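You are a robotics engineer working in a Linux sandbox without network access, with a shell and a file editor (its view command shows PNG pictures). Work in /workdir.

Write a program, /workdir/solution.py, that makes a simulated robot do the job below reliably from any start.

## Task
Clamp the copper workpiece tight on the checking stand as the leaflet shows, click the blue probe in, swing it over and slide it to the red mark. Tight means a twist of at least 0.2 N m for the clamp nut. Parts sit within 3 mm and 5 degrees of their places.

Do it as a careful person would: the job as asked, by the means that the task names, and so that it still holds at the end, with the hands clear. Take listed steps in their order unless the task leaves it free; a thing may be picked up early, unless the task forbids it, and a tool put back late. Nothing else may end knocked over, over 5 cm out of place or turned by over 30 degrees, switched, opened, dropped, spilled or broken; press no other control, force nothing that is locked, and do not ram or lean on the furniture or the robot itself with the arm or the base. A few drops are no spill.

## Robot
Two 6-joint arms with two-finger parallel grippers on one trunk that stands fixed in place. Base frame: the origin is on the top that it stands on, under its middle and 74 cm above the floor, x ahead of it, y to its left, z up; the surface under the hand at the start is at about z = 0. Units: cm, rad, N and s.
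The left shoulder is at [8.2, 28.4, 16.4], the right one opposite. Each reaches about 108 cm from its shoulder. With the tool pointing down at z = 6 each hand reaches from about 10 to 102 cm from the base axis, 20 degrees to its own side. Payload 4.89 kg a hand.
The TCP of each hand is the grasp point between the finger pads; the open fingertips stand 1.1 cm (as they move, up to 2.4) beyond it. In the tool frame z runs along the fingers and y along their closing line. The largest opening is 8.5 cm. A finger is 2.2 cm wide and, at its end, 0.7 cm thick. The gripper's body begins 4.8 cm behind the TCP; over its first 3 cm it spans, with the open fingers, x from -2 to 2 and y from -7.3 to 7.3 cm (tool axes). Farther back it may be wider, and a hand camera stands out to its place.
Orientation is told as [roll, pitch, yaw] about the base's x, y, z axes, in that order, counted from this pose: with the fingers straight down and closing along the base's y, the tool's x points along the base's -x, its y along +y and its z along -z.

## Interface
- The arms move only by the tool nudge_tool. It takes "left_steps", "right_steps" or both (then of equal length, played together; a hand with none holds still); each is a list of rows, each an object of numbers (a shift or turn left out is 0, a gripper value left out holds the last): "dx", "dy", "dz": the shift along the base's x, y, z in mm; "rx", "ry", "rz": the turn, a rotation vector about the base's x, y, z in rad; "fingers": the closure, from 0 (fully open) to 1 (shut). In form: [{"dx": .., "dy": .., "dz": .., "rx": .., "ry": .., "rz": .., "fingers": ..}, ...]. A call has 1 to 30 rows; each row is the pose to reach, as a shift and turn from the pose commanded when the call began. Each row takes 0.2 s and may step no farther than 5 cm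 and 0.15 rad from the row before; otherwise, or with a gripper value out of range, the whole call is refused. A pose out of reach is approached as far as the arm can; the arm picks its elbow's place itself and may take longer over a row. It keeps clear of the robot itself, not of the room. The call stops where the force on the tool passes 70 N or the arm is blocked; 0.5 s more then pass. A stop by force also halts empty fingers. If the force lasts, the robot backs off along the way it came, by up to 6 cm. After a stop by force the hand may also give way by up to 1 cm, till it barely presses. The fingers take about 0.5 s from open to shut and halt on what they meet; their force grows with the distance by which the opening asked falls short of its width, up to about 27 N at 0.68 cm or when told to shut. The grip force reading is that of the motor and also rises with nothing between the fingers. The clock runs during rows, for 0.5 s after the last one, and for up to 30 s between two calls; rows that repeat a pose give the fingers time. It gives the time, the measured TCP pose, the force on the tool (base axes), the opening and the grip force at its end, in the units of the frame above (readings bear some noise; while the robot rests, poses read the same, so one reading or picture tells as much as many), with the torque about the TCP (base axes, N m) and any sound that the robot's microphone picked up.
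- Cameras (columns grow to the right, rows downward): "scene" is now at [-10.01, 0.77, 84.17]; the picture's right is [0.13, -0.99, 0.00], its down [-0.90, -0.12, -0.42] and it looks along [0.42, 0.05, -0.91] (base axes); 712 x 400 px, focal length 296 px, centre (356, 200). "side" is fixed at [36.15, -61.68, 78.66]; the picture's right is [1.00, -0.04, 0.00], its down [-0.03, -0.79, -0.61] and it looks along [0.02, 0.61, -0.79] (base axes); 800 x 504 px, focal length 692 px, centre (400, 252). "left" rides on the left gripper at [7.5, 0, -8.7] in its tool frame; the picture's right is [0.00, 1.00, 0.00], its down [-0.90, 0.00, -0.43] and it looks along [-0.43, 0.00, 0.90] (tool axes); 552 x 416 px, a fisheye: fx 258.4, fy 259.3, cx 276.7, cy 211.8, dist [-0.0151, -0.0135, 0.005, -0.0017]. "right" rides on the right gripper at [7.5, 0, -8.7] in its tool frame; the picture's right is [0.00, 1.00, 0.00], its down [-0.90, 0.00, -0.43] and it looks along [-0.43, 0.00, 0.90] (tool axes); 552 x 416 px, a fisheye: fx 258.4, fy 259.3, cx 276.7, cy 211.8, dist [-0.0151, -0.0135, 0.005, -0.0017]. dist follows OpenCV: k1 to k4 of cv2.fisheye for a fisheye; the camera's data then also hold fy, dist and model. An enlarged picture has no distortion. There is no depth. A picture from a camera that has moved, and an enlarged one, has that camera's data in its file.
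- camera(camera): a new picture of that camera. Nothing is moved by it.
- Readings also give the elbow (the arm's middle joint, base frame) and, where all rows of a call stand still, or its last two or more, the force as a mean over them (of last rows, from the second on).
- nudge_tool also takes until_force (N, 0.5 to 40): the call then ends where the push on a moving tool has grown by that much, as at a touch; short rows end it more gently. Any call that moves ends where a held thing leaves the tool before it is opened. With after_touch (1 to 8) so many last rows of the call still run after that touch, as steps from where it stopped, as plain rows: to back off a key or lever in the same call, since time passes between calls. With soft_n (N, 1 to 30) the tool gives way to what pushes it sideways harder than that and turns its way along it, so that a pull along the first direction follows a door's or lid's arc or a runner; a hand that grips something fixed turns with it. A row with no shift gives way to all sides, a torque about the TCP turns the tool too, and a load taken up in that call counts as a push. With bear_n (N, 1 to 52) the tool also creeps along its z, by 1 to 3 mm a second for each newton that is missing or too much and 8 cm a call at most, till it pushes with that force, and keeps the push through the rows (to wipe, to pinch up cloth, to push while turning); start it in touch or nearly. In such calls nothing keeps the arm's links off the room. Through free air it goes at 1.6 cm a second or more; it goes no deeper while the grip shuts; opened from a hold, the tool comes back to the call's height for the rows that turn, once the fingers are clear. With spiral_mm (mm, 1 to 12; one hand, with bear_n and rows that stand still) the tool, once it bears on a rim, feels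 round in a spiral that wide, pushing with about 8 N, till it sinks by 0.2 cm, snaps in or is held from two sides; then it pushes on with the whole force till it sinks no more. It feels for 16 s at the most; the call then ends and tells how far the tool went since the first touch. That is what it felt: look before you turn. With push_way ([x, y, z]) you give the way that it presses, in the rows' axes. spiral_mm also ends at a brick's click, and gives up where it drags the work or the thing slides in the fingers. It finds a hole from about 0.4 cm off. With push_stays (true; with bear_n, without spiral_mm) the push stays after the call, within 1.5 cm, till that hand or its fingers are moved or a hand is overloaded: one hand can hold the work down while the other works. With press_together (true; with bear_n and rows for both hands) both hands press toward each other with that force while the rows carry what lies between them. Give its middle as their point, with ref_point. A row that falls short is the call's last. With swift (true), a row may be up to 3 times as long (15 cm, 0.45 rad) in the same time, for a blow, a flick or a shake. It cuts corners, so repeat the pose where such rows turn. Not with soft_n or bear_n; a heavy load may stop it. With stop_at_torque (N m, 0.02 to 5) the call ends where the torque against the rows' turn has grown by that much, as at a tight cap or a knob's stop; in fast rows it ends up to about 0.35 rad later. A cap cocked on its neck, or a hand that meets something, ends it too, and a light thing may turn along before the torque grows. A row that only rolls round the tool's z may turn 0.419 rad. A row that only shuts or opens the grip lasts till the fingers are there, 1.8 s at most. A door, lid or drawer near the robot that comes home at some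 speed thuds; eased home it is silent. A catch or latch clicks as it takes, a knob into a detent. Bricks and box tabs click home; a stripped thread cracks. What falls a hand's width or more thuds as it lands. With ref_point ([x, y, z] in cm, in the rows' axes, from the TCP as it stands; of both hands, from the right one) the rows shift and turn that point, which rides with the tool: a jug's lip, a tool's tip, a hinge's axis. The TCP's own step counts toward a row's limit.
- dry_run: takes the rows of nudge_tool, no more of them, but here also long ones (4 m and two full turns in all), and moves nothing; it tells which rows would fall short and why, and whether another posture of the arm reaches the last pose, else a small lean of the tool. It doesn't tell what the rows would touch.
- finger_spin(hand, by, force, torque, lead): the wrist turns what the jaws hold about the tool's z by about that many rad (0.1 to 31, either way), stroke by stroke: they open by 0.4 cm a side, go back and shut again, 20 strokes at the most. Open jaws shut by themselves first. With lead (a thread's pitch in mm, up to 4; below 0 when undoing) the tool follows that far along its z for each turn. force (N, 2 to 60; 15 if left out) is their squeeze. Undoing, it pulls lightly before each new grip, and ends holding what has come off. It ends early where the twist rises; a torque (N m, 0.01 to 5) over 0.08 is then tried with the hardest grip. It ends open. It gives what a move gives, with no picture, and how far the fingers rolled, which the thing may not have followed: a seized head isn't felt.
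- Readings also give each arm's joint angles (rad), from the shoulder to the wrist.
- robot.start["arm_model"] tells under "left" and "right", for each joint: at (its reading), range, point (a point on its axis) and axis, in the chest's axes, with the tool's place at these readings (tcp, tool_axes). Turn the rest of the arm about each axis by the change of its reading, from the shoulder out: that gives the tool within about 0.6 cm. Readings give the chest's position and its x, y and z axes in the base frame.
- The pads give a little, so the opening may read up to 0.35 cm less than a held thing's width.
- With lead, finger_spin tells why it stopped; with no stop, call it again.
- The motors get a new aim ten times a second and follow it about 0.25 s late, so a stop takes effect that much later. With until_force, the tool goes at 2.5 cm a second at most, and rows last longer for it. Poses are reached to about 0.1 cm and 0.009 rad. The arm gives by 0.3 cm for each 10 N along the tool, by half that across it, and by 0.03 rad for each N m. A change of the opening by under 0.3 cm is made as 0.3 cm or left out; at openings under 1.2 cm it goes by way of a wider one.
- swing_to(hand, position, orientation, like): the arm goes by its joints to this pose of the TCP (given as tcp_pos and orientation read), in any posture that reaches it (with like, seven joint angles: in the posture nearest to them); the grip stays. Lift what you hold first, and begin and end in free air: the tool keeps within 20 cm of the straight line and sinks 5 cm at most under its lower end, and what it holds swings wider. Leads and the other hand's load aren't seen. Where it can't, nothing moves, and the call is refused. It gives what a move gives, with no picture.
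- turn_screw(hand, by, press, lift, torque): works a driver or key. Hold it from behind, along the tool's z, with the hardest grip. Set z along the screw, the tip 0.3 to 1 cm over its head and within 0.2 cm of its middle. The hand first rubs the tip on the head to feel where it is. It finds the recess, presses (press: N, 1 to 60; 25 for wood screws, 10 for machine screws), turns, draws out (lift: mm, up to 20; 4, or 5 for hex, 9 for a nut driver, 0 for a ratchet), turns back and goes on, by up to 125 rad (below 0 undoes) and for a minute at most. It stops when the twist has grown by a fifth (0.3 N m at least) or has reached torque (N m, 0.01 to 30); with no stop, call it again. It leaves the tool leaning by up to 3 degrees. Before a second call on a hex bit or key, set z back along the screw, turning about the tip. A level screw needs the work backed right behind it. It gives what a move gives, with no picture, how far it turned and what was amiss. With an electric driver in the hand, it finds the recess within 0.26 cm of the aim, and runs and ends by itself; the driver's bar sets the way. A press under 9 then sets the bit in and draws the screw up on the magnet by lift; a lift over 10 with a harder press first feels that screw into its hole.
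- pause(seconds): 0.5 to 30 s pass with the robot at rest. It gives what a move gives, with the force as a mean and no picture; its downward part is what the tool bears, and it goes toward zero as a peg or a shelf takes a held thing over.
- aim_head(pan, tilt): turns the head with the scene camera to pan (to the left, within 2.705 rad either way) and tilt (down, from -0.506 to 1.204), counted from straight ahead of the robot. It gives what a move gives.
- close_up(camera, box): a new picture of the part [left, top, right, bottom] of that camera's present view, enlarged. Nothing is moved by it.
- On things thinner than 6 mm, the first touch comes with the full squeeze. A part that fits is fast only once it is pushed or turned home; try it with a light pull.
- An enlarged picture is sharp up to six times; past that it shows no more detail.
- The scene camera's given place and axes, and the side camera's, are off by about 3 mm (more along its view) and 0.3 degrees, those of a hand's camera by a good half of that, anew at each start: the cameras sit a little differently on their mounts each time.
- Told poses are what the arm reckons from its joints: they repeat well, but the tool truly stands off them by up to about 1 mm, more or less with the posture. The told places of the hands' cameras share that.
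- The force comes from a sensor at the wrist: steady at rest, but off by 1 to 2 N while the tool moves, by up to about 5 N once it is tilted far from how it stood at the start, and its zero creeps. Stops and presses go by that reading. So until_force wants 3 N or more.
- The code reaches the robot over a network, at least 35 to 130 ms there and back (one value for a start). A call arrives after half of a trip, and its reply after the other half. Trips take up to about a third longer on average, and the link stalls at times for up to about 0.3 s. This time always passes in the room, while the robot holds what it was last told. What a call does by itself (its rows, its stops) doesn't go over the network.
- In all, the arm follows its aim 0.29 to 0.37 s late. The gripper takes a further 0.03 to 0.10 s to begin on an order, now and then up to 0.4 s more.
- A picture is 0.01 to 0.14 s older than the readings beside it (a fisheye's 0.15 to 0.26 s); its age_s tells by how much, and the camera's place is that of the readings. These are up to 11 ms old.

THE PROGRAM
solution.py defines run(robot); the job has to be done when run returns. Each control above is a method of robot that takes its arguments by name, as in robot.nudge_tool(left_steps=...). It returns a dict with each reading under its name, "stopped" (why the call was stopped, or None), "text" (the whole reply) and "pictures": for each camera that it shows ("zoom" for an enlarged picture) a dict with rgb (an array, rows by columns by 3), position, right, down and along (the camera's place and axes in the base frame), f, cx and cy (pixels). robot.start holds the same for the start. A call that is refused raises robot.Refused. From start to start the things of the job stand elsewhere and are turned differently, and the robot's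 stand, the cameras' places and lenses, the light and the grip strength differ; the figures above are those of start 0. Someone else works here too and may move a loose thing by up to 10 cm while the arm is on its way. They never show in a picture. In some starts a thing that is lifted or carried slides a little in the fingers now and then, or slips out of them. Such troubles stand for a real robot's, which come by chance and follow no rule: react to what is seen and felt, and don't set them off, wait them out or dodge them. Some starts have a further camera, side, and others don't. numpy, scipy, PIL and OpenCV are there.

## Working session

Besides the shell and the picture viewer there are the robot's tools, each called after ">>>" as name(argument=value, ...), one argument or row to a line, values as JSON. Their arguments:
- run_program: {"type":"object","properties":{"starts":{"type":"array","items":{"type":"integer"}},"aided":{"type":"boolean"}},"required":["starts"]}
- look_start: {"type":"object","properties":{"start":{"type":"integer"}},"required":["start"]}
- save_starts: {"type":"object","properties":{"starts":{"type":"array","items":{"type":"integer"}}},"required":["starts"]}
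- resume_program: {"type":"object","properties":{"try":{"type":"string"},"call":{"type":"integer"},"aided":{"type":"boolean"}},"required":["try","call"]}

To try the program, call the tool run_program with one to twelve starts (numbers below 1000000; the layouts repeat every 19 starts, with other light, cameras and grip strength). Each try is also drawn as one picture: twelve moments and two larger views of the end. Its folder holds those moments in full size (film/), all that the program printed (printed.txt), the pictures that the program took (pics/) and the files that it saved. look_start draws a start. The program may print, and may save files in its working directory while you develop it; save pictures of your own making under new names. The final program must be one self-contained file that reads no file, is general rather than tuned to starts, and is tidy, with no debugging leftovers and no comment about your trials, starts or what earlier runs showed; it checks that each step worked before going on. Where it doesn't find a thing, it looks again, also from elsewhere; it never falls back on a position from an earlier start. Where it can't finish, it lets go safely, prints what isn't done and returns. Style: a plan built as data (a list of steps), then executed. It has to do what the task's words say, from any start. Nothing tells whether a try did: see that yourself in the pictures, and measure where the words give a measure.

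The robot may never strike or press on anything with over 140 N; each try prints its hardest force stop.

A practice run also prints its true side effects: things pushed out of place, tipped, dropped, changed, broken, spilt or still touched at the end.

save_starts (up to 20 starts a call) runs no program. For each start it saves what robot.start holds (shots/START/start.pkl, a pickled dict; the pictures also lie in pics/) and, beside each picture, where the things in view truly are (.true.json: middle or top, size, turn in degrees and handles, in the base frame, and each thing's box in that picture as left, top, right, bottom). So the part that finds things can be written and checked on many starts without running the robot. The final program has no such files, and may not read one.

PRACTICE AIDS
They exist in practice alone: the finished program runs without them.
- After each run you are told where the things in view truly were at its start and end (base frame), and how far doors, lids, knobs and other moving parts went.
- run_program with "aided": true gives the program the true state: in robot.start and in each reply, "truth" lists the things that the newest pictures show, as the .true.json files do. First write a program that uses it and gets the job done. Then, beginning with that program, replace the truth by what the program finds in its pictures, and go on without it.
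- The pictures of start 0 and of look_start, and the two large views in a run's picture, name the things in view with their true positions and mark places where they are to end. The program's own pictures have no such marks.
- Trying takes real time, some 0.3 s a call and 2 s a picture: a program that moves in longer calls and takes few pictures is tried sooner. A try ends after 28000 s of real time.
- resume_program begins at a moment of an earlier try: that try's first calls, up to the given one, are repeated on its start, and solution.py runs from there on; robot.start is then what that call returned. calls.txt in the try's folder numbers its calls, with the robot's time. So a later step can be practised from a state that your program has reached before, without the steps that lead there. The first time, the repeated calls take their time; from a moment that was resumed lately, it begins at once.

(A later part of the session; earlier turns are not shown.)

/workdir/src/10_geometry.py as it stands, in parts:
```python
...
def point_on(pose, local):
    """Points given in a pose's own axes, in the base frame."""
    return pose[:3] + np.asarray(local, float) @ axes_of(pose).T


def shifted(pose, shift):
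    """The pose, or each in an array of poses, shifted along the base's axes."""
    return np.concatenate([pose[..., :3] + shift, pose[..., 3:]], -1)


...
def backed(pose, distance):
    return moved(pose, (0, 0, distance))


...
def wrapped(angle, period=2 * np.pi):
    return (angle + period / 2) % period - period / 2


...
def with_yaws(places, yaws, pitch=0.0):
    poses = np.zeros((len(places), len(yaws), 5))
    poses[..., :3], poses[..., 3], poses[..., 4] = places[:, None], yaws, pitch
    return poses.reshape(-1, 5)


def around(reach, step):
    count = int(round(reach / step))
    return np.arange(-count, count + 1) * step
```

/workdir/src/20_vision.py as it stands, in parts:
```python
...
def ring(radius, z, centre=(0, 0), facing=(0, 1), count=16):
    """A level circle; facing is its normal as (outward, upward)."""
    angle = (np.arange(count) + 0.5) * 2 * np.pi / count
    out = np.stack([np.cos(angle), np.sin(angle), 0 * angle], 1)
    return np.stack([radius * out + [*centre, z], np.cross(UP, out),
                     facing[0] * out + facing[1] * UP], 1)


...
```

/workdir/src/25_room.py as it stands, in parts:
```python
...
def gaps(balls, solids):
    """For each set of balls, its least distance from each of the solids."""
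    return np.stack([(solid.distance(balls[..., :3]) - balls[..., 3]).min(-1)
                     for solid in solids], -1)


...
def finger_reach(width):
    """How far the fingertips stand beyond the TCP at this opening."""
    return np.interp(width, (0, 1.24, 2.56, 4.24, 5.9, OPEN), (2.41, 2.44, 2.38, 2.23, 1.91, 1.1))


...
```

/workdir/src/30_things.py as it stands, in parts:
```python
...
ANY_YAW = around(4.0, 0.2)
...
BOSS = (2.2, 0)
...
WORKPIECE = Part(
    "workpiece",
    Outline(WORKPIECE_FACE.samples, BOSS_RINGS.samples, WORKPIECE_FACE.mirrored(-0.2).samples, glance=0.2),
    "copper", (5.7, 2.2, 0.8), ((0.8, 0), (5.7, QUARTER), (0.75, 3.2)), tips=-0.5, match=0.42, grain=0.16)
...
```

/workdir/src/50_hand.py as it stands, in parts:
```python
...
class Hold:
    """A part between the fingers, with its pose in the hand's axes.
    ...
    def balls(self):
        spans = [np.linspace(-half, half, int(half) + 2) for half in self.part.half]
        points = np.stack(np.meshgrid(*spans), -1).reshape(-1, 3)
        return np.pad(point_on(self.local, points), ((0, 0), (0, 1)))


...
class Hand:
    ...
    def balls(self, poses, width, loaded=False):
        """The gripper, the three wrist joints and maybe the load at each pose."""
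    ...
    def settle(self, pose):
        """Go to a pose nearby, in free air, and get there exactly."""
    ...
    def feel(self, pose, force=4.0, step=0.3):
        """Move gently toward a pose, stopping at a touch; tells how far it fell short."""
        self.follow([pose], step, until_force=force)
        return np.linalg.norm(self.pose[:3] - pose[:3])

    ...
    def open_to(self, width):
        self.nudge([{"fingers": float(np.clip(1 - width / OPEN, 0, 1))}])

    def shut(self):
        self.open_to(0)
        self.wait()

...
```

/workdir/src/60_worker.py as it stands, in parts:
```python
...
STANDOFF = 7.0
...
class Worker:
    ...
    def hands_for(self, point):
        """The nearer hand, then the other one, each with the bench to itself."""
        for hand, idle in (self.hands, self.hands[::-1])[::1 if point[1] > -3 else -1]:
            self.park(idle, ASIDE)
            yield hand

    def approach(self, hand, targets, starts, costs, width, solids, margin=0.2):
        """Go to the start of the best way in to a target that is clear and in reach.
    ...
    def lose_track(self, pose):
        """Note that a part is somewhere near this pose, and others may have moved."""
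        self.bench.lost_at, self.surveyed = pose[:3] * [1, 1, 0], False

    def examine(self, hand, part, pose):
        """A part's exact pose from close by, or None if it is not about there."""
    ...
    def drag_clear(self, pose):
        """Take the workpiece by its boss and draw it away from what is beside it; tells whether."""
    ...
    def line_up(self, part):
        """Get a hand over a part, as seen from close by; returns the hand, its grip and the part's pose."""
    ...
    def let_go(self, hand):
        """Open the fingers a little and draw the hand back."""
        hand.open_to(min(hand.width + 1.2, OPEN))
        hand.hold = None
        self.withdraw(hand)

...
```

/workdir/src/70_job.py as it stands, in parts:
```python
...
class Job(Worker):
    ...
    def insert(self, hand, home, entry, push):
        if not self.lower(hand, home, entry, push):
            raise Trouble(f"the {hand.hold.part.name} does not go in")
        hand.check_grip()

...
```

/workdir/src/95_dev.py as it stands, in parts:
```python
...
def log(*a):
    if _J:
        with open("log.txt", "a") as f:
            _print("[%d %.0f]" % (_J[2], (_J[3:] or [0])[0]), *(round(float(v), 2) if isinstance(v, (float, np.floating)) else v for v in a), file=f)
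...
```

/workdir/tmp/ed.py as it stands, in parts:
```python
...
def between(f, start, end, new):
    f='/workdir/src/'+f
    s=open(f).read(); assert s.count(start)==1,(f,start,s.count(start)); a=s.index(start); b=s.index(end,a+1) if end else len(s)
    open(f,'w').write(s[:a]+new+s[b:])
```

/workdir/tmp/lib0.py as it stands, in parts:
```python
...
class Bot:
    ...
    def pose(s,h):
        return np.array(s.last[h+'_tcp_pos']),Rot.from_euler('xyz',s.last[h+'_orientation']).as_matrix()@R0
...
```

View /workdir/tmp/m.png

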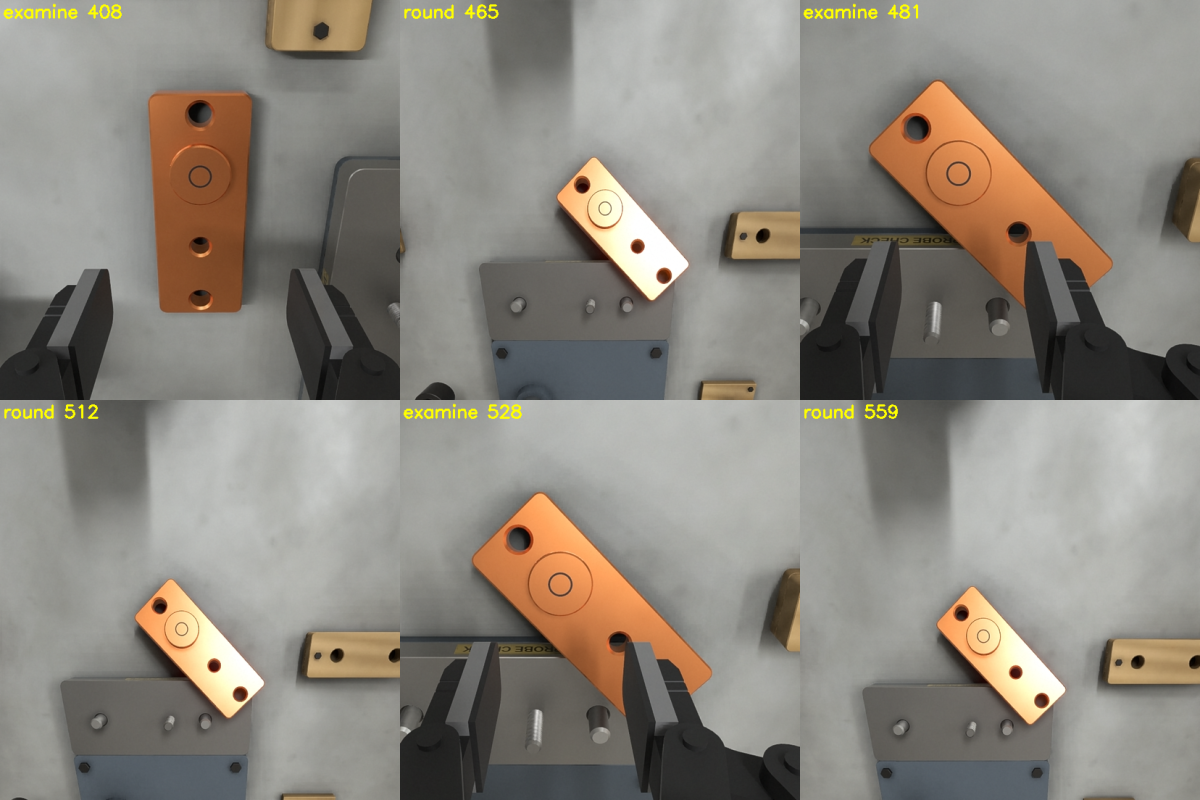

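```bash
cd /workdir && cat tmp/x_drag.py; python3 - <<'E'
import sys; sys.path.insert(0,'tmp')
from ed import *
between('60_worker.py','    def drag_clear(self, pose):','    def line_up(self, part):','''    def drag_clear(self, pose):
        """Take the workpiece by an end or by its boss, and draw it into the open; tells whether."""
        def by_ends(place):
            tips = [(x, 0, finger_reach(4.4) - 0.6) for x in (-4.4, 4.4)]
            return with_yaws(point_on(place, tips), wrapped(place[3] - pose[3]) + pose[3] + around(7, np.pi))

        def by_boss(place):
            return with_yaws(point_on(place, [(*BOSS, finger_reach(2.8) + 0.48)]), ANY_YAW)

        def room(shift):
            body = Hold(WORKPIECE, shifted(pose, shift), 0).balls()[:, None]
            return np.minimum(gaps(body, solids[1:]).min(1), 3).sum()

        solids = self.bench.solids(but=pose)
        way = max(ring(3.5, 0)[:, 0], key=lambda way: sum(room(share * way) for share in (0.3, 0.6, 1)))
        for grips_at, width in ((by_ends, 5.8), (by_boss, 3.8)):
            grips = grips_at(pose)
            for hand in self.hands_for(pose):
                hand.open_to(width)
                index = self.approach(hand, grips, backed(grips, STANDOFF), 0, width, solids)
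                seen = None if index is None else self.examine(hand, WORKPIECE, pose)
                if seen is not None and np.linalg.norm(grips_at(seen)[index] - grips[index]) < 1.0:
                    hand.settle(backed(grips_at(seen)[index], STANDOFF))
                    if hand.feel(grips_at(seen)[index]) < 0.3:
                        hand.shut()
                        hand.feel(shifted(hand.pose, way), 15)
                    log("dragged", way, hand.pose - grips[index], hand.width, hand.force)  #DEV
                    self.let_go(hand)
                    self.lose_track(pose)
                    return True
        return False

''')
E
sed -n '/def drag_clear/,/def line_up/p' src/60_worker.py | tail -5; cat tmp/ed.py
```

```text
_reach_over = Worker.reach_over
_once = []
def reach_over(self, part, pose):
    if part is WORKPIECE and not _once:
        _once.append(1)
        return None
    return _reach_over(self, part, pose)
Worker.reach_over = reach_over
_run = run
def run(robot):
    del PLAN[4:-1]
    _run(robot)
                    self.lose_track(pose)
                    return True
        return False

    def line_up(self, part):
def sub(f, old, new):
    f='/workdir/src/'+f
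    s=open(f).read(); assert s.count(old)==1, (f, old, s.count(old)); open(f,'w').write(s.replace(old,new))
def between(f, start, end, new):
    f='/workdir/src/'+f
    s=open(f).read(); assert s.count(start)==1,(f,start,s.count(start)); a=s.index(start); b=s.index(end,a+1) if end else len(s)
    open(f,'w').write(s[:a]+new+s[b:])
```

```bash
cd /workdir; ls; ls src tmp | head -100; wc -l src/*; cat tmp/x_drag.py; cat tmp/x_slip.py
```

```text
pics
runs
shots
solution.py
src
start0
tmp
src:
10_geometry.py
20_vision.py
25_room.py
30_things.py
40_search.py
45_bench.py
50_hand.py
60_worker.py
70_job.py
90_plan.py
95_dev.py

tmp:
a.txt
b.txt
benches.pkl
brief.sh
build.sh
calib.py
cands.pkl
cands.py
cands2.pkl
cands2.py
cands3.py
cands4.pkl
cands4.py
cands5.py
collect.py
dims.py
ds.py
e.py
e1.py
e10.py
e2.py
e3.py
e4.py
e5.py
e6.py
e7.py
e8.py
e9.py
ed.py
exp.sh
g1.py
lib0.py
m.png
m2.png
mont.py
mounts.pkl
o1
o1.txt
o2
o2.txt
ov.py
ov0.png
ov1.png
ov2.png
ov3.png
replay.py
s0.txt
s1.txt
src_bak_042
src_bak_045
src_bak_050
t1.py
t2.py
t3.py
t_203.py
t_203b.py
t_7.py
t_a.py
t_bench.py
t_bias.py
t_cam.py
t_diff.py
t_dims.py
t_exam.py
t_false.py
t_gap.py
t_h12.py
t_h13.py
t_hold.py
t_hold2.py
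t_hold3.py
t_inv.py
t_lie.py
t_mast.py
t_mc.py
t_parts.py
t_pin.py
t_probe.py
t_prof.py
t_slide.py
t_survey.py
t_sv.py
t_swing.py
t_w2.py
t_wash.py
t_wash2.py
   89 src/10_geometry.py
  227 src/20_vision.py
   73 src/25_room.py
  165 src/30_things.py
  153 src/40_search.py
  157 src/45_bench.py
  259 src/50_hand.py
  378 src/60_worker.py
  328 src/70_job.py
   45 src/90_plan.py
   45 src/95_dev.py
 1919 total

_reach_over = Worker.reach_over
_once = []
def reach_over(self, part, pose):
    if part is WORKPIECE and not _once:
        _once.append(1)
        return None
    return _reach_over(self, part, pose)
Worker.reach_over = reach_over
_run = run
def run(robot):
    del PLAN[4:-1]
    _run(robot)


_run, _travel = run, Worker.travel
_left = []
_rng = []
def travel(self, hand, goal, *then):
    if hand.hold and hand.hold.part in _left and hand.hold.is_straight():
        rng = _rng[0]
        for path in self.routes(hand, goal):
            if hand.can_follow([*path, *then]):
                _left.remove(hand.hold.part)
                poses = subdivided([hand.pose, *path], 2.5, 0.08)
                k = len(poses) if rng.random() < 0.3 else int(len(poses) * rng.uniform(0.3, 1))
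                hand.play(poses[:k])
                log("=========== DROP", hand.hold.part.name, hand.pose, k, len(poses))
                hand.open_to(hand.width + 1.0); hand.wait(); hand.shut()
                raise Trouble("dropped for a test")
    return _travel(self, hand, goal, *then)
Worker.travel = travel
def run(robot):
    _rng[:] = [np.random.default_rng(int(abs(robot.start["left_tcp_pos"][0] * 100 + robot.start["right_tcp_pos"][1] * 1000)))]
    _left[:] = [PIN, PIN, WORKPIECE, WASHER, NUT, PROBE]
    _run(robot)
_look_round = Worker.look_round
def look_round(self, part, spot):
    _left.append(None)
    if _left.count(None) > 30: raise SystemError("too long a search")
    return _look_round(self, part, spot)
Worker.look_round = look_round
ATTEMPTS = 5
```

```bash
cd /workdir; cat src/60_worker.py
```

```text
# ------------------------------------------- getting about, looking, handling

LOOKOUT = (48, 26, 44)      # the left hand's place while the head looks at the table
ASIDE = (45, 50, 38)        # its place while the right hand works
HUB = (28, 0, 0)            # over this point either hand can turn freely
STANDOFF = 7.0
OPENINGS = ((1.4, 0.3), (0.8, 0.15), (0.45, 0.0))   # opening beyond a part's width, room wanted outside


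class Worker:
    """The two hands at the bench, and their skills."""

    def __init__(self, robot):
        self.robot = robot
        self.sounds = []
        self.hands = [Hand(robot, name, self.sounds) for name in ("left", "right")]
        self.bench = Bench()
        self.head_mount = np.zeros(6)
        self.surveyed = False   # whether the bench's loose parts are up to date

    # -- getting about

    def routes(self, hand, goal):
        """Paths to the goal, as low as they can be: straight, then by the hub."""
        solids = self.bench.solids()

        def room(*path):
            return gaps(hand.balls(subdivided(path, 1.5, 0.1), hand.width, True), solids).min()

        def leg(start, end, lowest):
            for z in np.arange(lowest, max(lowest + 1, 45), 1.5):
                ends = [at_height(start, z), at_height(end, z)]
                if room(*ends) > 1.4:
                    return ends
            return ends

        start = hand.pose
        hub_in, hub_out = (pose_of(HUB, *pose[3:]) for pose in (start, goal))
        yield [*leg(start, goal, max(start[2], goal[2])), goal]
        for lowest in (goal[2], 28):
            yield [*leg(start, hub_in, start[2]), *leg(hub_in, hub_out, max(lowest, goal[2])),
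                   *leg(hub_out, goal, goal[2]), goal]

    def travel(self, hand, goal, *then):
        """Go to the goal, if it and the poses after it can be reached; tells whether."""
        for path in self.routes(hand, goal):
            if hand.can_follow([*path, *then]):
                start, hand.way_out = hand.pose, UP
                arrived = hand.follow(path)
                if hand.stopped:
                    raise Trouble(f"the {hand.name} hand was stopped on its way: {hand.stopped}")
                hand.way_back = [*path[::-1], start] if arrived else []
                return arrived
        return False

    def park(self, hand, place):
        goal = pose_of(np.multiply(place, (1, hand.side, 1)))
        if np.linalg.norm(hand.pose - goal) < 1 or self.travel(hand, goal):
            return
        if not (hand.way_back and hand.follow(hand.way_back) and self.travel(hand, goal)):
            raise Trouble(f"the {hand.name} arm cannot get out of the way")

    def hands_for(self, point):
        """The nearer hand, then the other one, each with the bench to itself."""
        for hand, idle in (self.hands, self.hands[::-1])[::1 if point[1] > -3 else -1]:
            self.park(idle, ASIDE)
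            yield hand

    def approach(self, hand, targets, starts, costs, width, solids, margin=0.2):
        """Go to the start of the best way in to a target that is clear and in reach.

        Returns that target's index, or None.
        """
        stages = [shifted(targets, share * (starts - targets)[:, :3] + 0.25 * UP)
                  for share in (0, 0.15, 0.3, 0.5, 0.75, 1)]
        room = np.min([gaps(hand.balls(stage, width), solids) for stage in stages], 0)
        twist = abs(targets[:, 3] - hand.heading(targets))
        costs = (costs + (np.maximum(1.5 - room, 0) ** 2).sum(1) + 0.1 * twist ** 2
                 + 0.2 * np.minimum(abs(targets[:, 3] - hand.pose[3]), 0.5))
        costs[(room.min(1) < margin) | (twist > 2.9)] = np.inf
        wrists = backed(targets, 24)[:, :3]
        for _ in range(40):
            index = costs.argmin()
            start, target = starts[index], targets[index]
            if np.isinf(costs[index]):
                break
            near = np.linalg.norm(hand.pose - start) < 1.0 and hand.can_follow([start, target])
            if near:
                hand.settle(start)
            if near or hand.may_reach(target) and self.travel(hand, start, target):
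                if not near: log("approach", hand.name, target, "room", room[index].min(), "cost", costs[index], "try", _)  #DEV
                hand.way_out = unit(start[:3] - target[:3] + 0.01 * UP)
                return index
            alike = np.linalg.norm(wrists - wrists[index], axis=1) < 3
            costs += np.where(abs(targets[:, 3] - target[3]) < 0.3, np.inf, 3.0) ** alike - 1
        log("no approach", hand.name, targets[0], "tries", _, "room", room.min(1).max())  #DEV
        return None

    def withdraw(self, hand, distance=STANDOFF):
        """Draw the hand back the way it came."""
        start = hand.pose
        hand.follow([shifted(start, distance * hand.way_out)], 2.0)
        if np.linalg.norm(hand.pose[:3] - start[:3]) < distance / 2:
            raise Trouble(f"the {hand.name} hand was stopped drawing back: {hand.stopped}")

    # -- looking

    def head_views(self, *areas):
        """With the arms out of sight, an enlarged picture of each area from the head."""
        for hand in sorted(self.hands, key=lambda hand: hand.pose[2]):
            self.park(hand, LOOKOUT)
        return head_views(self.robot, self.head_mount, areas)

    def survey(self):
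        xs, ys = np.linspace(*AREA[:, 0], 4), np.linspace(*AREA[:, 1], 3)
        tiles = [np.array([[xs[i] - 2, ys[j] - 2], [xs[i + 1] + 3, ys[j + 1] + 2]])
                 for i in range(3) for j in range(2)]
        overview, *views = self.head_views(OVERVIEW, *tiles)
        self.bench.find_loose(overview, views)
        self.surveyed = True
        log("survey", *(f"{p.name} {[(round(float(s), 2), q.round(1).tolist()) for s, q in f]}" for p, f in self.bench.loose.items()))  #DEV

    def look_round(self, part, spot):
        """Look for a part with a hand's camera, from above a spot on the table."""
        poses = np.vstack([with_yaws((spot + 22 * UP)[None], around(2.4, 0.4), lean) for lean in (0, 0.3)])
        poses = shifted(poses, -0.7 * (axes_of(poses) @ Hand.CAMERA) * [1, 1, 0])
        bench = self.bench
        for hand in self.hands_for(spot):
            hand.open_to(OPEN)
            if self.approach(hand, poses, poses, 3 * poses[:, 4], OPEN, bench.solids()) is not None:
                view = hand.look(spot, 14)
                found = bench.search_all(part, view, area_round(spot, 13))
                bench.rank(part, [pair for pair in found if pair[0] > part.match - 0.07] + bench.loose[part])
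                log("look round", spot, [(round(float(s), 2), q.round(1).tolist()) for s, q in bench.loose[part]])  #DEV
                note("round", view, part=part.name, hand=hand.pose, spot=spot)  #DEV
                return

    def locate(self, part):
        """The best (score, pose) of a loose part, looked for all over the table if need be."""
        bench = self.bench
        if not self.surveyed:
            self.survey()
        start, bench.lost_at = bench.lost_at, None
        if start is None:
            start = bench.stand[:3]
        else:
            self.look_round(part, start)
        spots = start + grid(ORIGIN, x=around(64, 16), y=around(80, 16))[:, :3]
        spots = spots[((spots[:, :2] > AREA[0]) & (spots[:, :2] < AREA[1])).all(1)]
        for solid in (*TRUNK, leaflet_solid(bench.leaflet)):
            spots = spots[solid.distance(spots + 2 * UP) > -1.5]
        for spot in spots[np.argsort(np.linalg.norm(spots - start, axis=1))]:
            if not bench.loose[part]:
                self.look_round(part, spot)
        if not bench.loose[part]:
            self.surveyed, bench.doubted = False, []
            raise Trouble(f"the {part.name} is nowhere to be seen")
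        return bench.loose[part][0]

    def lose_track(self, pose):
        """Note that a part is somewhere near this pose, and others may have moved."""
        self.bench.lost_at, self.surveyed = pose[:3] * [1, 1, 0], False

    def examine(self, hand, part, pose):
        """A part's exact pose from close by, or None if it is not about there."""
        view = hand.look(pose[:3], max(part.half) + 3)
        found = self.bench.search_all(part, view, area_round(pose, 3))
        score, seen = best_of((score + 0.12 * max(1 - np.linalg.norm((seen - pose)[:3]), 0) - 0.06
                               - 0.12 * count_near(self.bench.missed, part, seen, 0.5), seen)
                              for score, seen in found)
        if seen is not None:
            spread = [0.2, 0.2, 0, 0.05 * part.has_heading(seen), 0]
            seen = polished(view, part.outline, seen, spread, 0.06)[1]
        log("examine", part.name, score, seen, None if seen is None else seen - pose, truth(part))  #DEV
        note("examine", view, part=part.name, hand=hand.pose, pose=seen)  #DEV
        if score > part.match:
            return seen
        return None if seen is None or part is PIN else find_propped(view, part, seen)

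    # -- handling

    def reach_over(self, part, pose):
        """Bring a hand in line with its grip on a part; returns the hand and that grip, or None."""
        grips = part.grips(pose, self.bench.floor_under(part, pose))
        starts, leans = backed(grips, STANDOFF), abs(grips[:, 4])
        solids = self.bench.solids(but=pose)
        eyes = starts[:, :3] + axes_of(starts) @ Hand.CAMERA
        off_centre = np.linalg.norm(grips[:, :2] - pose[:2], axis=1) > 0.01
        costs = 24 * np.maximum(0.5 - leans, 0) if pose[4] else 8 * off_centre + 6 * leans
        costs += 2.0 * (gaps(sight_lines(eyes, pose[:3]), solids).min(1) < 0.5)
        costs += 3.0 * abs(np.sin(2 * (grips[:, 3] - pose[3]))) * part.has_heading(pose)
        blocked = [other for other in self.bench.blocked if np.linalg.norm(other[:2] - pose[:2]) < 3]
        for other in blocked:
            costs += 6.0 * ((np.linalg.norm(grips[:, :3] - other[:3], axis=1) < 1.5)
                            & (abs(wrapped(grips[:, 3] - other[3], np.pi)) < 0.5))
        spans = part.spans(pose, grips)
        for span in dict.fromkeys(spans):
            fitting = np.where(spans == span, costs, np.inf)
            for hand in self.hands_for(pose):
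                for spare, margin in OPENINGS[min(len(blocked) // 2, 2):]:
                    if abs(hand.width - span - spare) > 0.15:
                        hand.open_to(span + spare)
                    index = self.approach(hand, grips, starts, fitting, span + spare, solids, margin)
                    if index is not None:
                        return hand, grips[index]
        return None

    def drag_clear(self, pose):
        """Take the workpiece by an end or by its boss, and draw it into the open; tells whether."""
        def by_ends(place):
            tips = [(x, 0, finger_reach(4.4) - 0.6) for x in (-4.4, 4.4)]
            return with_yaws(point_on(place, tips), wrapped(place[3] - pose[3]) + pose[3] + around(7, np.pi))

        def by_boss(place):
            return with_yaws(point_on(place, [(*BOSS, finger_reach(2.8) + 0.48)]), ANY_YAW)

        def room(shift):
            body = Hold(WORKPIECE, shifted(pose, shift), 0).balls()[:, None]
            return np.minimum(gaps(body, solids[1:]).min(1), 3).sum()

        solids = self.bench.solids(but=pose)
        way = max(ring(3.5, 0)[:, 0], key=lambda way: sum(room(share * way) for share in (0.3, 0.6, 1)))
        for grips_at, width in ((by_ends, 5.8), (by_boss, 3.8)):
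            grips = grips_at(pose)
            for hand in self.hands_for(pose):
                hand.open_to(width)
                index = self.approach(hand, grips, backed(grips, STANDOFF), 0, width, solids)
                seen = None if index is None else self.examine(hand, WORKPIECE, pose)
                if seen is not None and np.linalg.norm(grips_at(seen)[index] - grips[index]) < 1.0:
                    hand.settle(backed(grips_at(seen)[index], STANDOFF))
                    if hand.feel(grips_at(seen)[index]) < 0.3:
                        hand.shut()
                        hand.feel(shifted(hand.pose, way), 15)
                    log("dragged", way, hand.pose - grips[index], hand.width, hand.force)  #DEV
                    self.let_go(hand)
                    self.lose_track(pose)
                    return True
        return False

    def line_up(self, part):
        """Get a hand over a part, as seen from close by; returns the hand, its grip and the part's pose."""
        for _ in range(10):
            score, pose = self.locate(part)
            hand, grip = self.reach_over(part, pose) or (None, None)
            if not hand and part is WORKPIECE and not pose[4] and self.drag_clear(pose):
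                continue
            seen = hand and self.examine(hand, part, pose)
            if seen is None:
                self.bench.doubt(part, pose)
                if hand and part.is_sure(score):
                    self.lose_track(pose)
                continue
            self.bench.replace(part, pose, seen)
            grips = part.grips(seen, self.bench.floor_under(part, seen))
            weights, expected = np.array([1, 1, 1, 3, 3]), shifted(grip, seen[:3] - pose[:3])
            alike = grips[np.linalg.norm((grips - expected) * weights, axis=1).argmin()]
            if seen[4] == pose[4] and np.linalg.norm((alike - grip) * weights) < 0.4:
                return hand, alike, seen
        raise Trouble(f"no hand gets at the {part.name}")

    def pick_up(self, part):
        """Find a part, grip it and lift it; returns the hand."""
        hand, grip, pose = self.line_up(part)
        hand.settle(backed(grip, STANDOFF))
        reached = hand.feel(grip) < 0.3
        if reached:
            hand.shut()
        else:
            self.bench.blocked.append(grip)
        log("gripped", hand.pose, hand.pose - grip, hand.width, hand.force, _G)  #DEV
        if not (reached and hand.spans(part.spans(pose, grip))):
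            self.bench.missed += [(part, pose)] * int(hand.width < 0.4)
            self.let_go(hand)
            self.lose_track(pose)
            raise Trouble(f"the fingers did not get round the {part.name}")
        hand.hold = Hold.between(hand.pose, part, pose)
        self.bench.replace(part, pose, None)
        lifted = shifted(hand.pose, UP)
        hand.follow([lifted, backed(lifted, 5 if part is PROBE else 2.5)], 1.0)
        self.measure_hold(hand)
        hand.check_grip()
        return hand

    def measure_hold(self, hand):
        """See how the part sits in the fingers now."""
        hold = hand.hold
        view = hand.look(carried(hand.pose, hold.local)[:3], max(hold.part.half) + 1.5)
        note("hold", view, part=hold.part.name, hand=hand.pose, local=hold.local, width=hand.width)  #DEV
        if hand.spans(2 * hold.part.half[1]):
            hold.local = hold.seen_in(view, hand.pose)

    def carry_over(self, hand, seat, height, solids):
        """Carry the held part to this height over its seat, allowing for how it has slid.

        Returns the hand's pose for the part in the seat, or None.
        """
        for _ in range(3):
            targets = hand.hold.hand_poses(seat)
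            index = self.approach(hand, targets, shifted(targets, height * UP), 0, hand.width + 1.2, solids)
            if index is None:
                break
            self.measure_hold(hand)
            home = hand.hold.hand_pose(seat, targets[index, 3])
            if np.linalg.norm((home - targets[index]) * [1, 1, 1, 5, 5]) < 0.5:
                return home
        return None

    def let_go(self, hand):
        """Open the fingers a little and draw the hand back."""
        hand.open_to(min(hand.width + 1.2, OPEN))
        hand.hold = None
        self.withdraw(hand)

    def lower(self, hand, home, entry, push):
        """Lower the held part till it bears, feeling for the way in if it catches.

        Tells whether it got home.
        """
        seat, width = carried(home, hand.hold.local), hand.width

        def excess():
            return carried(hand.pose, hand.hold.local)[2] - seat[2]

        hand.settle(shifted(home, (entry + 0.8) * UP))
        hand.wait()
        free_force = hand.force
        hand.feel(shifted(home, -0.5 * UP), 4.0, 0.15)
        log("touch", hand.pose - home, hand.force - free_force, bool(hand.stopped))  #DEV
        if not hand.spans(width):
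            self.lose_track(seat)
            self.let_go(hand)
            raise Trouble("the part has slipped out of the fingers")
        hand.bear_down(push, home[2] + 0.2)
        if entry and excess() > 0.5:
            self.measure_hold(hand)
        for _ in range(2):
            if entry and excess() > 0.5:
                hand.press(push, spiral_mm=4)
                log("spiral", hand.pose - home, hand.force - free_force, hand.stopped)  #DEV
                hand.bear_down(push, home[2] + 0.2)
        log("press", hand.pose - home, hand.force - free_force, bool(hand.stopped))  #DEV
        hand.ease(free_force)
        return abs(excess()) < 0.5

    def resting_places(self, hand):
        """Where the held part may be left, as (pose, entry): upright if it can be, at worst as it is."""
        part, bench = hand.hold.part, self.bench
        if part is PROBE:
            yield from ((at_height(holder.pose, part.perch), 4.0) for holder in bench.holder)
        spots = level_grid(np.array([[18, -20], [44, 22]]), 1.0, 2.0).reshape(-1, 3)
        room = np.min([solid.distance(spots + z * UP) for solid in bench.solids()[1:] for z in (0, 7)], 0)
        costs = (0.03 * np.linalg.norm(spots - hand.pose[:3], axis=1)
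                 + 0.1 * np.maximum(abs(spots[:, 1]) - 10, 0) - np.minimum(room, part.half[0] + 8)
                 + 3.0 * count_near(bench.left_at, part, spots, 9))
        yaw = bench.stand[3] + np.copysign(QUARTER, np.sin(hand.pose[3] + hand.hold.local[3]))
        lowest = min(hand.hold.balls()[:, 2].min(), -finger_reach(hand.width))
        for z, pitch in (*part.rests, (hand.hold.local[2] - lowest, hand.hold.local[4])):
            for _, spot in best_apart(spots, -costs, 4, 8):
                for turn in [0] if part.outline.turned else [0, np.pi]:
                    yield pose_of((*spot[:2], z), yaw + turn, pitch), 0

    def set_down(self, hand):
        """Leave the held part where it is safe and can be picked up again."""
        part = hand.hold.part
        for place, entry in self.resting_places(hand):
            home = self.carry_over(hand, shifted(place, 0.3 * UP), entry + 2.5, self.bench.solids(but=place))
            if home is not None and (self.lower(hand, shifted(home, -0.3 * UP), entry, 3) or not entry):
                pose = carried(hand.pose, hand.hold.local)
                log("set down", pose, hand.force)  #DEV
                self.bench.left_at.append((part, pose))
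                self.bench.replace(part, None, pose_of((*pose[:2], place[2]), pose[3], place[4]))
                if not entry and (place[2], place[4]) not in part.rests:
                    self.lose_track(pose)
                self.let_go(hand)
                return
        raise Trouble(f"there is no free spot for the {part.name}")
```

```bash
cd /workdir; cat src/70_job.py src/90_plan.py src/95_dev.py; cat tmp/exp.sh tmp/build.sh; sh tmp/exp.sh tmp/x_drag.py
```

```text
# ----------------------------------------------------------------- the job

FIRM_TWIST = 0.38       # N m
SWING_SLACK = 0.015     # rad


@dataclass
class Seat:
    """Where a part goes on the stand, and how it goes in."""
    part: Part
    spot: tuple     # its middle once it is in
    entry: float    # how far it goes in after it first meets its counterpart
    push: float     # N
    yaw: float = 0.0

    def on(self, frame):
        """The part's pose in the seat, if the spot is given in this frame."""
        return moved(frame, self.spot) + [0, 0, 0, self.yaw, 0]


class Job(Worker):
    """The steps of the job."""

    twist = 0.0     # the most that the nut has been felt to take
    upset = False   # whether a step has gone wrong and left the hands anyhow

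    def get_bearings(self):
        """Find the stand and the leaflet, and gauge each camera on the stand."""
        for hand in self.hands:
            hand.follow([at_height(hand.pose, max(hand.pose[2], 42))])
        for hand in self.hands:
            hand.follow([pose_of(np.multiply(LOOKOUT, (1, hand.side, 1)))])
        overview, = head_views(self.robot, np.zeros(6), [OVERVIEW])
        views = chain([overview], (hand.look(np.mean(AREA, 0) @ np.eye(2, 3), 40) for hand in self.hands))
        view = next((view for view in views if self.bench.find_fixtures(view)), None)
        if view is None:
            raise Trouble("the checking stand and the leaflet are not to be seen")
        self.bench.swing = self.bench.find_swing_arm(view)[1][3] - self.bench.stand[3]
        for hand in self.hands_for(self.bench.stand):
            self.gauge_hand(hand)

        def sighting(mount):
            overview.correct(mount)
            return [(overview, STAND, self.bench.stand)]

        self.head_mount = fit(sighting, np.zeros(6), [0.3, 0.3, 0.5] + [0.005] * 3, (0.35, 0.2, 0.15))
        overview.correct(self.head_mount)
        self.bench.swing = self.bench.find_swing_arm(view)[1][3] - self.bench.stand[3]
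        log("bearings", self.bench.stand, self.bench.leaflet, np.degrees(self.bench.swing))  #DEV

    def gauge_hand(self, hand):
        """Views of the stand from several sides tell its pose and the camera's mount."""
        stand, views = self.bench.stand, []
        for yaw, z in ((0, 26), (1.5, 17.5), (0, 17.5), (-1.5, 17.5)):
            if self.travel(hand, pose_of(point_on(stand, (-5.5, 0, z)), yaw * hand.side)):
                views.append(hand.look(point_on(stand, (-3.5, 0, PLATE_TOP)), 11))

        def sightings(values):
            for view in views:
                view.correct(values[5:])
            return [(view, STAND, values[:5]) for view in views]

        if len(views) < 3:
            raise Trouble(f"the {hand.name} hand cannot look at the stand")
        values = fit(sightings, [*stand, *hand.mount], [0.5, 0.5, 0, 0.02, 0, 0.2, 0.2, 0.25] + [0.004] * 3,
                     (0.3, 0.2, 0.12, 0.07, 0.04))
        scores = [view.score(outline, pose, 0.04)[0] for view, outline, pose in sightings(values)]
        log("gauge", hand.name, values[:5], values[5:8], 1000 * values[8:], np.array(scores))  #DEV
        if min(scores) < 0.5:
            raise Trouble(f"the {hand.name} camera does not show the stand clearly")
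        self.bench.stand = hand.stand = values[:5]
        hand.mount = values[5:]

    def bring(self, part, seat_of, height):
        """Fetch a part and hold it at this height over its seat, with a straight grip.

        Returns the hand and its pose for the part in the seat.
        """
        for _ in range(6):
            hand = self.pick_up(part)
            if hand.hold.is_straight():
                home = self.carry_over(hand, seat_of(hand), height, self.bench.solids())
                hand.check_grip()
                if home is not None and hand.hold.is_straight():
                    return hand, home
            self.set_down(hand)
        raise Trouble(f"the {part.name} cannot be held straight over its place")

    def insert(self, hand, home, entry, push):
        if not self.lower(hand, home, entry, push):
            raise Trouble(f"the {hand.hold.part.name} does not go in")
        hand.check_grip()

    def sees_in_seat(self, hand, part, seat, proud=0.0):
        """Whether the part is in its seat, or up to that much higher; seen from several sides if need be."""
        outline = part.outline.above(PLATE_TOP - seat[2])
        spread = [0.05, 0.05, 0.3, 0.02 * part.has_heading(seat), 0]
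        for pose in hand.pose + np.outer((0, 0.9, -0.9), (0, 0, 0, 1, 0)):
            if np.allclose(pose, hand.pose) or self.travel(hand, pose):
                view = hand.look(seat[:3], max(part.half) + 2)
                score, seen = best_of(polished(view, outline, shifted(seat, z * UP), spread, 0.1)
                                      for z in np.arange(0, proud + 0.1, 0.3))
                log("seated", part.name, score, seen - seat)  #DEV
                note("seated", view, part=part.name, hand=hand.pose, pose=seat)  #DEV
                miss = seen[:3] - seat[:3] - np.clip(seen[2] - seat[2], 0, proud) * UP
                if score > part.match and np.linalg.norm(miss) < 0.24 + 0.02 * part.half[2]:
                    return True
        return False

    def check_seat(self, hand, part, seat):
        if not self.sees_in_seat(hand, part, seat):
            self.lose_track(seat)
            raise Trouble(f"the {part.name} is not in its place")
        self.bench.note_fitted(part, seat)

    def has_fallen_in(self, part, seat, proud=0.0):
        """Whether a part that was lost near its seat turns out to be in it."""
        bench = self.bench
        if bench.lost_at is None or np.linalg.norm(bench.lost_at[:2] - seat[:2]) > 5:
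            return False
        over = pose_of(seat[:3] + (part.half[2] + 9) * UP)
        hand = next((hand for hand in self.hands_for(seat) if self.travel(hand, over)), None)
        if hand:
            hand.open_to(6)
            if self.sees_in_seat(hand, part, seat, proud):
                bench.note_fitted(part, seat)
                bench.lost_at = None
                return True
        return False

    def fit_part(self, seat):
        if self.has_fallen_in(seat.part, seat.on(self.bench.stand)):
            return
        hand, home = self.bring(seat.part, lambda hand: seat.on(hand.stand), seat.entry + 2)
        self.insert(hand, home, seat.entry, seat.push)
        self.let_go(hand)
        self.check_seat(hand, seat.part, seat.on(hand.stand))

    def screw_on(self, seat):
        """Press the nut on the stud's end, and run it down till it turns no more."""
        if self.has_fallen_in(NUT, seat.on(self.bench.stand), seat.entry):
            return
        hand, start = self.bring(NUT, lambda hand: shifted(seat.on(hand.stand), seat.entry * UP), 2)
        self.insert(hand, start, 0, seat.push)
        hand.press(seat.push)
        hand.hold = None
        for _ in range(5):
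            self.twist = hand.spin(12, 15, FIRM_TWIST)
            log("spin", self.twist, hand.pose - start, hand.force)  #DEV
            if self.twist or hand.width < NUT.half[1]:
                break
            hand.settle(at_height(hand.pose, max(hand.pose[2], start[2] - seat.entry + 0.1)))
        self.withdraw(hand)
        self.check_seat(hand, NUT, seat.on(hand.stand))

    def tighten(self, needed):
        """Turn the nut on till it resists, then give it hard strokes, and try it with that twist."""
        nut = self.bench.place_of(NUT)
        hand = min(self.hands, key=lambda hand: np.linalg.norm(hand.pose[:3] - nut[:3]))
        grips = with_yaws((nut[:3] + (finger_reach(2.6) - 0.58) * UP)[None], around(1.6, 0.2))
        hand.open_to(3.8)
        index = self.approach(hand, grips, backed(grips, 3), 0, 3.8, self.bench.solids(but=nut))
        if index is None or hand.feel(grips[index]) > 0.3:
            raise Trouble("the fingers do not get round the nut")

        def strokes(depth, angle, torque):
            hand.settle(pose_of(grips[index, :3] - depth * UP, hand.pose[3]))
            return hand.spin(angle, 60, torque)

        for _ in range(5):
            self.twist = self.twist or strokes(0, 12, FIRM_TWIST)
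        for _ in range(3):
            if strokes(0.22, 2.5, FIRM_TWIST) >= FIRM_TWIST:
                break
        self.twist = max(self.twist, strokes(0, 1, needed))
        log("tighten", self.twist, hand.pose, hand.force)  #DEV
        self.withdraw(hand)
        if self.twist < needed:
            raise Trouble(f"the nut has not been felt to take a twist of {needed} N m")
        if not self.sees_in_seat(hand, NUT, nut):
            raise Trouble("the nut is not down on the washer")

    def watch_swing_arm(self, hand):
        """Read the arm's angle with a hand's camera; returns the view and the arm's frame."""
        bench = self.bench
        view = hand.look(point_on(bench.arm_frame(), (-7, 0, SCALE_TOP)), 9)
        score, frame = bench.find_swing_arm(view)
        log("swing arm", score, frame - bench.arm_frame(0), np.degrees(frame[3] - bench.stand[3]))  #DEV
        note("swing", view, hand=hand.pose, frame=frame)  #DEV
        if score < 0.45:
            raise Trouble("the swing arm is not to be seen clearly")
        bench.set_swing(frame[3] - bench.stand[3], bench.travel)
        return view, frame

    def click_in(self, seat):
        bench = self.bench
        if self.has_fallen_in(PROBE, seat.on(bench.slide_frame()), seat.entry):
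            return
        hand, home = self.bring(PROBE, lambda _: seat.on(bench.slide_frame()), seat.entry + 3)
        view, frame = self.watch_swing_arm(hand)
        score, slide = find_slide(view, frame)
        log("slide", score, slide - frame)  #DEV
        if score < 0.3:
            raise Trouble("the probe's socket is not to be seen clearly")
        bench.set_swing(bench.swing, np.linalg.norm(slide[:2] - frame[:2]))
        self.insert(hand, hand.hold.hand_pose(seat.on(slide), home[3]), seat.entry, 8)
        free_force = hand.force
        hand.press(seat.push)
        log("click", hand.pose - home, hand.force)  #DEV
        hand.ease(free_force)
        if not self.clicked():
            self.measure_hold(hand)
            miss = carried(hand.pose, hand.hold.local) - seat.on(slide)
            if np.linalg.norm(miss * [1, 1, 1, 0, 8]) > 0.7:
                raise Trouble("the probe has missed its socket")
        bench.follow_socket(carried(hand.pose, hand.hold.local))
        self.let_go(hand)
        self.check_seat(hand, PROBE, seat.on(bench.slide_frame()))

    def press_home(self, push):
        """If the probe's catch has not been heard to take, press on the probe's end."""
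        top = shifted(self.bench.place_of(PROBE), (PROBE.half[2] + finger_reach(0)) * UP)
        tops = with_yaws(top[None, :3], around(1.6, 0.4))
        if self.clicked():
            return
        for hand in self.hands_for(top):
            hand.shut()
            solids = self.bench.solids(but=self.bench.place_of(PROBE))
            index = self.approach(hand, tops, backed(tops, STANDOFF), 0, 0, solids)
            if index is not None:
                hand.feel(backed(tops[index], -0.5))
                hand.bear_down(push, top[2] - 0.5)
                log("press home", hand.pose - tops[index], hand.force)  #DEV
                self.withdraw(hand, 3)
                break
        if not self.clicked():
            raise Trouble("the probe has not clicked in")

    def clicked(self):
        """Whether the last thing heard from the probe's catch was that it took."""
        return [sound for sound in self.sounds if sound in ("snap", "pop")][-1:] == ["snap"]

    def swing_home(self):
        bench = self.bench

        def at_knob(swing):
            return moved(bench.arm_frame(swing), (*KNOB, KNOB_TOP + 0.8))

        for hand in self.hands_for(at_knob(bench.swing)):
            hand.open_to(2.4)
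            over = backed(at_knob(bench.swing), 6)
            if self.travel(hand, over, *(at_knob(swing) for swing in np.linspace(bench.swing, 0, 4))):
                break
        else:
            raise Trouble("no hand can swing the arm")
        self.watch_swing_arm(hand)
        hand.settle(backed(at_knob(bench.swing), 3))
        hand.wait()
        free_force = hand.force
        if hand.feel(at_knob(bench.swing)) > 0.3:
            raise Trouble("the fingers do not get round the knob")
        arc = [*np.arange(bench.swing, 0.05, -0.035), *np.arange(0.05, -0.1, -0.01)]
        hand.play(np.array([at_knob(swing) for swing in arc]), until_force=7)
        log("swung", hand.pose - at_knob(0), hand.force - free_force, bool(hand.stopped))  #DEV
        hand.ease(free_force)
        bench.set_swing(max(hand.pose[3] - bench.stand[3], 0), bench.travel)
        self.let_go(hand)
        self.watch_swing_arm(hand)
        if abs(bench.swing) > SWING_SLACK:
            raise Trouble("the arm has not swung all the way")

    def way_to_mark(self, hand):
        """How far outward the slide has to go for its pointer to meet the red mark."""
        view, frame = self.watch_swing_arm(hand)
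        mark, pointer = (place_on_scale(view, frame, colour) for colour in ("red", "yellow"))
        log("mark", mark, pointer)  #DEV
        if mark is None or pointer is None:
            raise Trouble("the pointer and the red mark are not to be seen")
        self.bench.set_swing(self.bench.swing, pointer + SOCKET[0])
        return mark - pointer

    def slide_to_mark(self):
        """Push the probe along with the open fingers either side of it."""
        bench, play = self.bench, 0.5

        def at_probe(way=0.0):
            return moved(bench.slide_frame(), (SOCKET[0] - way, SOCKET[1], 12.6)) + [0, 0, 0, QUARTER, 0]

        for hand in self.hands_for(shifted(at_probe(), (0, -20, 0))):
            hand.open_to(2 * (PROBE.half[1] + play))
            if self.travel(hand, backed(at_probe(), STANDOFF), at_probe()):
                break
        else:
            raise Trouble("no hand can reach the probe")
        way, lags = self.way_to_mark(hand), {1: play + 0.06, -1: play + 0.06}
        for _ in range(5):
            if abs(way) < 0.1:
                break
            direction, goal = np.sign(way), at_probe(way)
            hand.settle(backed(at_probe(), 6))
            if hand.feel(at_probe()) > 0.3:
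                raise Trouble("the fingers do not get round the probe")
            hand.feel(at_probe(way + direction * lags[direction]), 10, 0.15)
            log("slid", hand.pose - goal, hand.force)  #DEV
            hand.follow([goal, backed(goal, STANDOFF)], 1.0)
            way = self.way_to_mark(hand)
            lags[direction] += np.clip(0.5 * direction * way, -0.1, 0.1)
        if abs(way) > 0.18:
            raise Trouble("the pointer does not stay at the red mark")

    def clear_hands(self):
        for hand in sorted(self.hands, key=lambda hand: hand.pose[2]):
            self.park(hand, LOOKOUT)

    def recover(self):
        """After a step has gone wrong: empty the hands safely and draw them back."""
        for hand in self.hands:
            hand.wait()
            if hand.hold and hand.width < 0.4:
                hand.hold = None
                self.lose_track(hand.pose)
            if hand.hold:
                self.set_down(hand)
            elif hand.pose[2] < 20:
                hand.follow([shifted(hand.pose, STANDOFF * hand.way_out)], 2.0)
        self.upset = False


# ---------------------------------------------------------------- the plan

PLAN = [
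    ("find the checking stand", Job.get_bearings),
    ("put in the first pin", Job.fit_part, Seat(PIN, (*HOLES[0], 2.1), entry=1.4, push=12)),
    ("put in the second pin", Job.fit_part, Seat(PIN, (*HOLES[1], 2.1), entry=1.4, push=12)),
    ("lay the workpiece on the pins", Job.fit_part,
     Seat(WORKPIECE, (*np.mean(HOLES, 0), 2.8), entry=2.3, push=12, yaw=-QUARTER)),
    ("put the washer on the stud", Job.fit_part, Seat(WASHER, (*STUD, 3.4), entry=1.1, push=5)),
    ("screw the nut on", Job.screw_on, Seat(NUT, (*STUD, 4.35), entry=0.68, push=5)),
    ("tighten the nut", Job.tighten, 0.2),
    ("put the probe in its socket", Job.click_in, Seat(PROBE, (*SOCKET, 9.8), entry=5.0, push=23)),
    ("see that the probe has clicked in", Job.press_home, 28),
    ("swing the probe over", Job.swing_home),
    ("slide the probe to the red mark", Job.slide_to_mark),
    ("see that the probe is still in", Job.press_home, 28),
    ("clear the hands", Job.clear_hands),
]
ATTEMPTS = 8


def attempt(job, title, action, *arguments):
    """Carry out one step, trying again after a mishap; tells whether it is done."""
    for _ in range(ATTEMPTS):
        try:
            if job.upset:
                job.recover()
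            action(job, *arguments)
            print(f"Done: {title}.")
            return True
        except (Trouble, job.robot.Refused, ValueError, cv2.error) as trouble:
            print(f"Setback while trying to {title}: {trouble}.")
            job.upset = True
    return False


def run(robot):
    job = Job(robot)
    dev_start(job)  #DEV
    for number, step in enumerate(PLAN):
        if not attempt(job, *step):
            attempt(job, *PLAN[-1])
            print("Not done:", "; ".join(title for title, *_ in PLAN[number:-1] or [step]) + ".")
            return
    print("The job is done.")
#DEVFILE
np.set_printoptions(suppress=True, linewidth=200, precision=2)
_J = []
_T = []
_G = []
def dev_start(job):
    import time
    _J[:] = [job, time.time(), 0]
    open("log.txt", "w").close()
    r = job.robot
    class Counting:
        def __getattr__(self, k):
            v = getattr(r, k)
            if not callable(v) or k == "Refused": return v
            def call(**kw):
                _J[2] += 1
                out = v(**kw)
                if "clock" in out: _J[3:] = [out["clock"]]
                if out.get("truth"): _T[:] = out["truth"]
                _G[:] = [out.get("left_grasp_force"), out.get("right_grasp_force")]
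                if out.get("stopped") and "as much as was asked" not in str(out["stopped"]) and k != "finger_spin": log("STOP", k, out["stopped"])
                if "heard" in out["text"]: log("HEARD", k, [l for l in out["text"].split("\n") if "heard" in l])
                return out
            return call
    job.robot = Counting()
    for h in job.hands: h.robot = job.robot
def log(*a):
    if _J:
        with open("log.txt", "a") as f:
            _print("[%d %.0f]" % (_J[2], (_J[3:] or [0])[0]), *(round(float(v), 2) if isinstance(v, (float, np.floating)) else v for v in a), file=f)
import builtins
_print = builtins.print
def print(*a, **k):
    if not _J: return _print(*a, **k)
    log(*a)
    if not _J or not a[0].startswith("Done"): _print(*(str(v)[:150] if _J else v for v in a))
def truth(part):
    return [(t["centre"], t["yaw"], t["tilt"]) for t in _T if part.name in t["name"] and "leaflet" not in t["name"] and "slide" not in t["name"]]
_N = []
def note(kind, view, **data):
    import pickle
    if not _J: return
    pic = dict(view.picture); pic["rgb"] = cv2.imencode(".png", np.asarray(pic["rgb"], np.uint8))[1]
    _N.append(dict(kind=kind, call=_J[2], picture=pic, mount=view.mount, stand=_J[0].bench.stand, truth=list(_T), **data))
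    pickle.dump(_N, open("notes.pkl", "wb"))
# usage: sh tmp/exp.sh file.py  -> solution.py = dev build + experiment overriding run()
cd /workdir; cat src/*.py "$1" > solution.py; python3 -c "import solution"
cd /workdir
if [ "$1" = final ]; then cat $(grep -L DEVFILE src/*.py) | grep -v '#DEV' > solution.py; else cat src/*.py > solution.py; fi
python3 -c "import solution"
```

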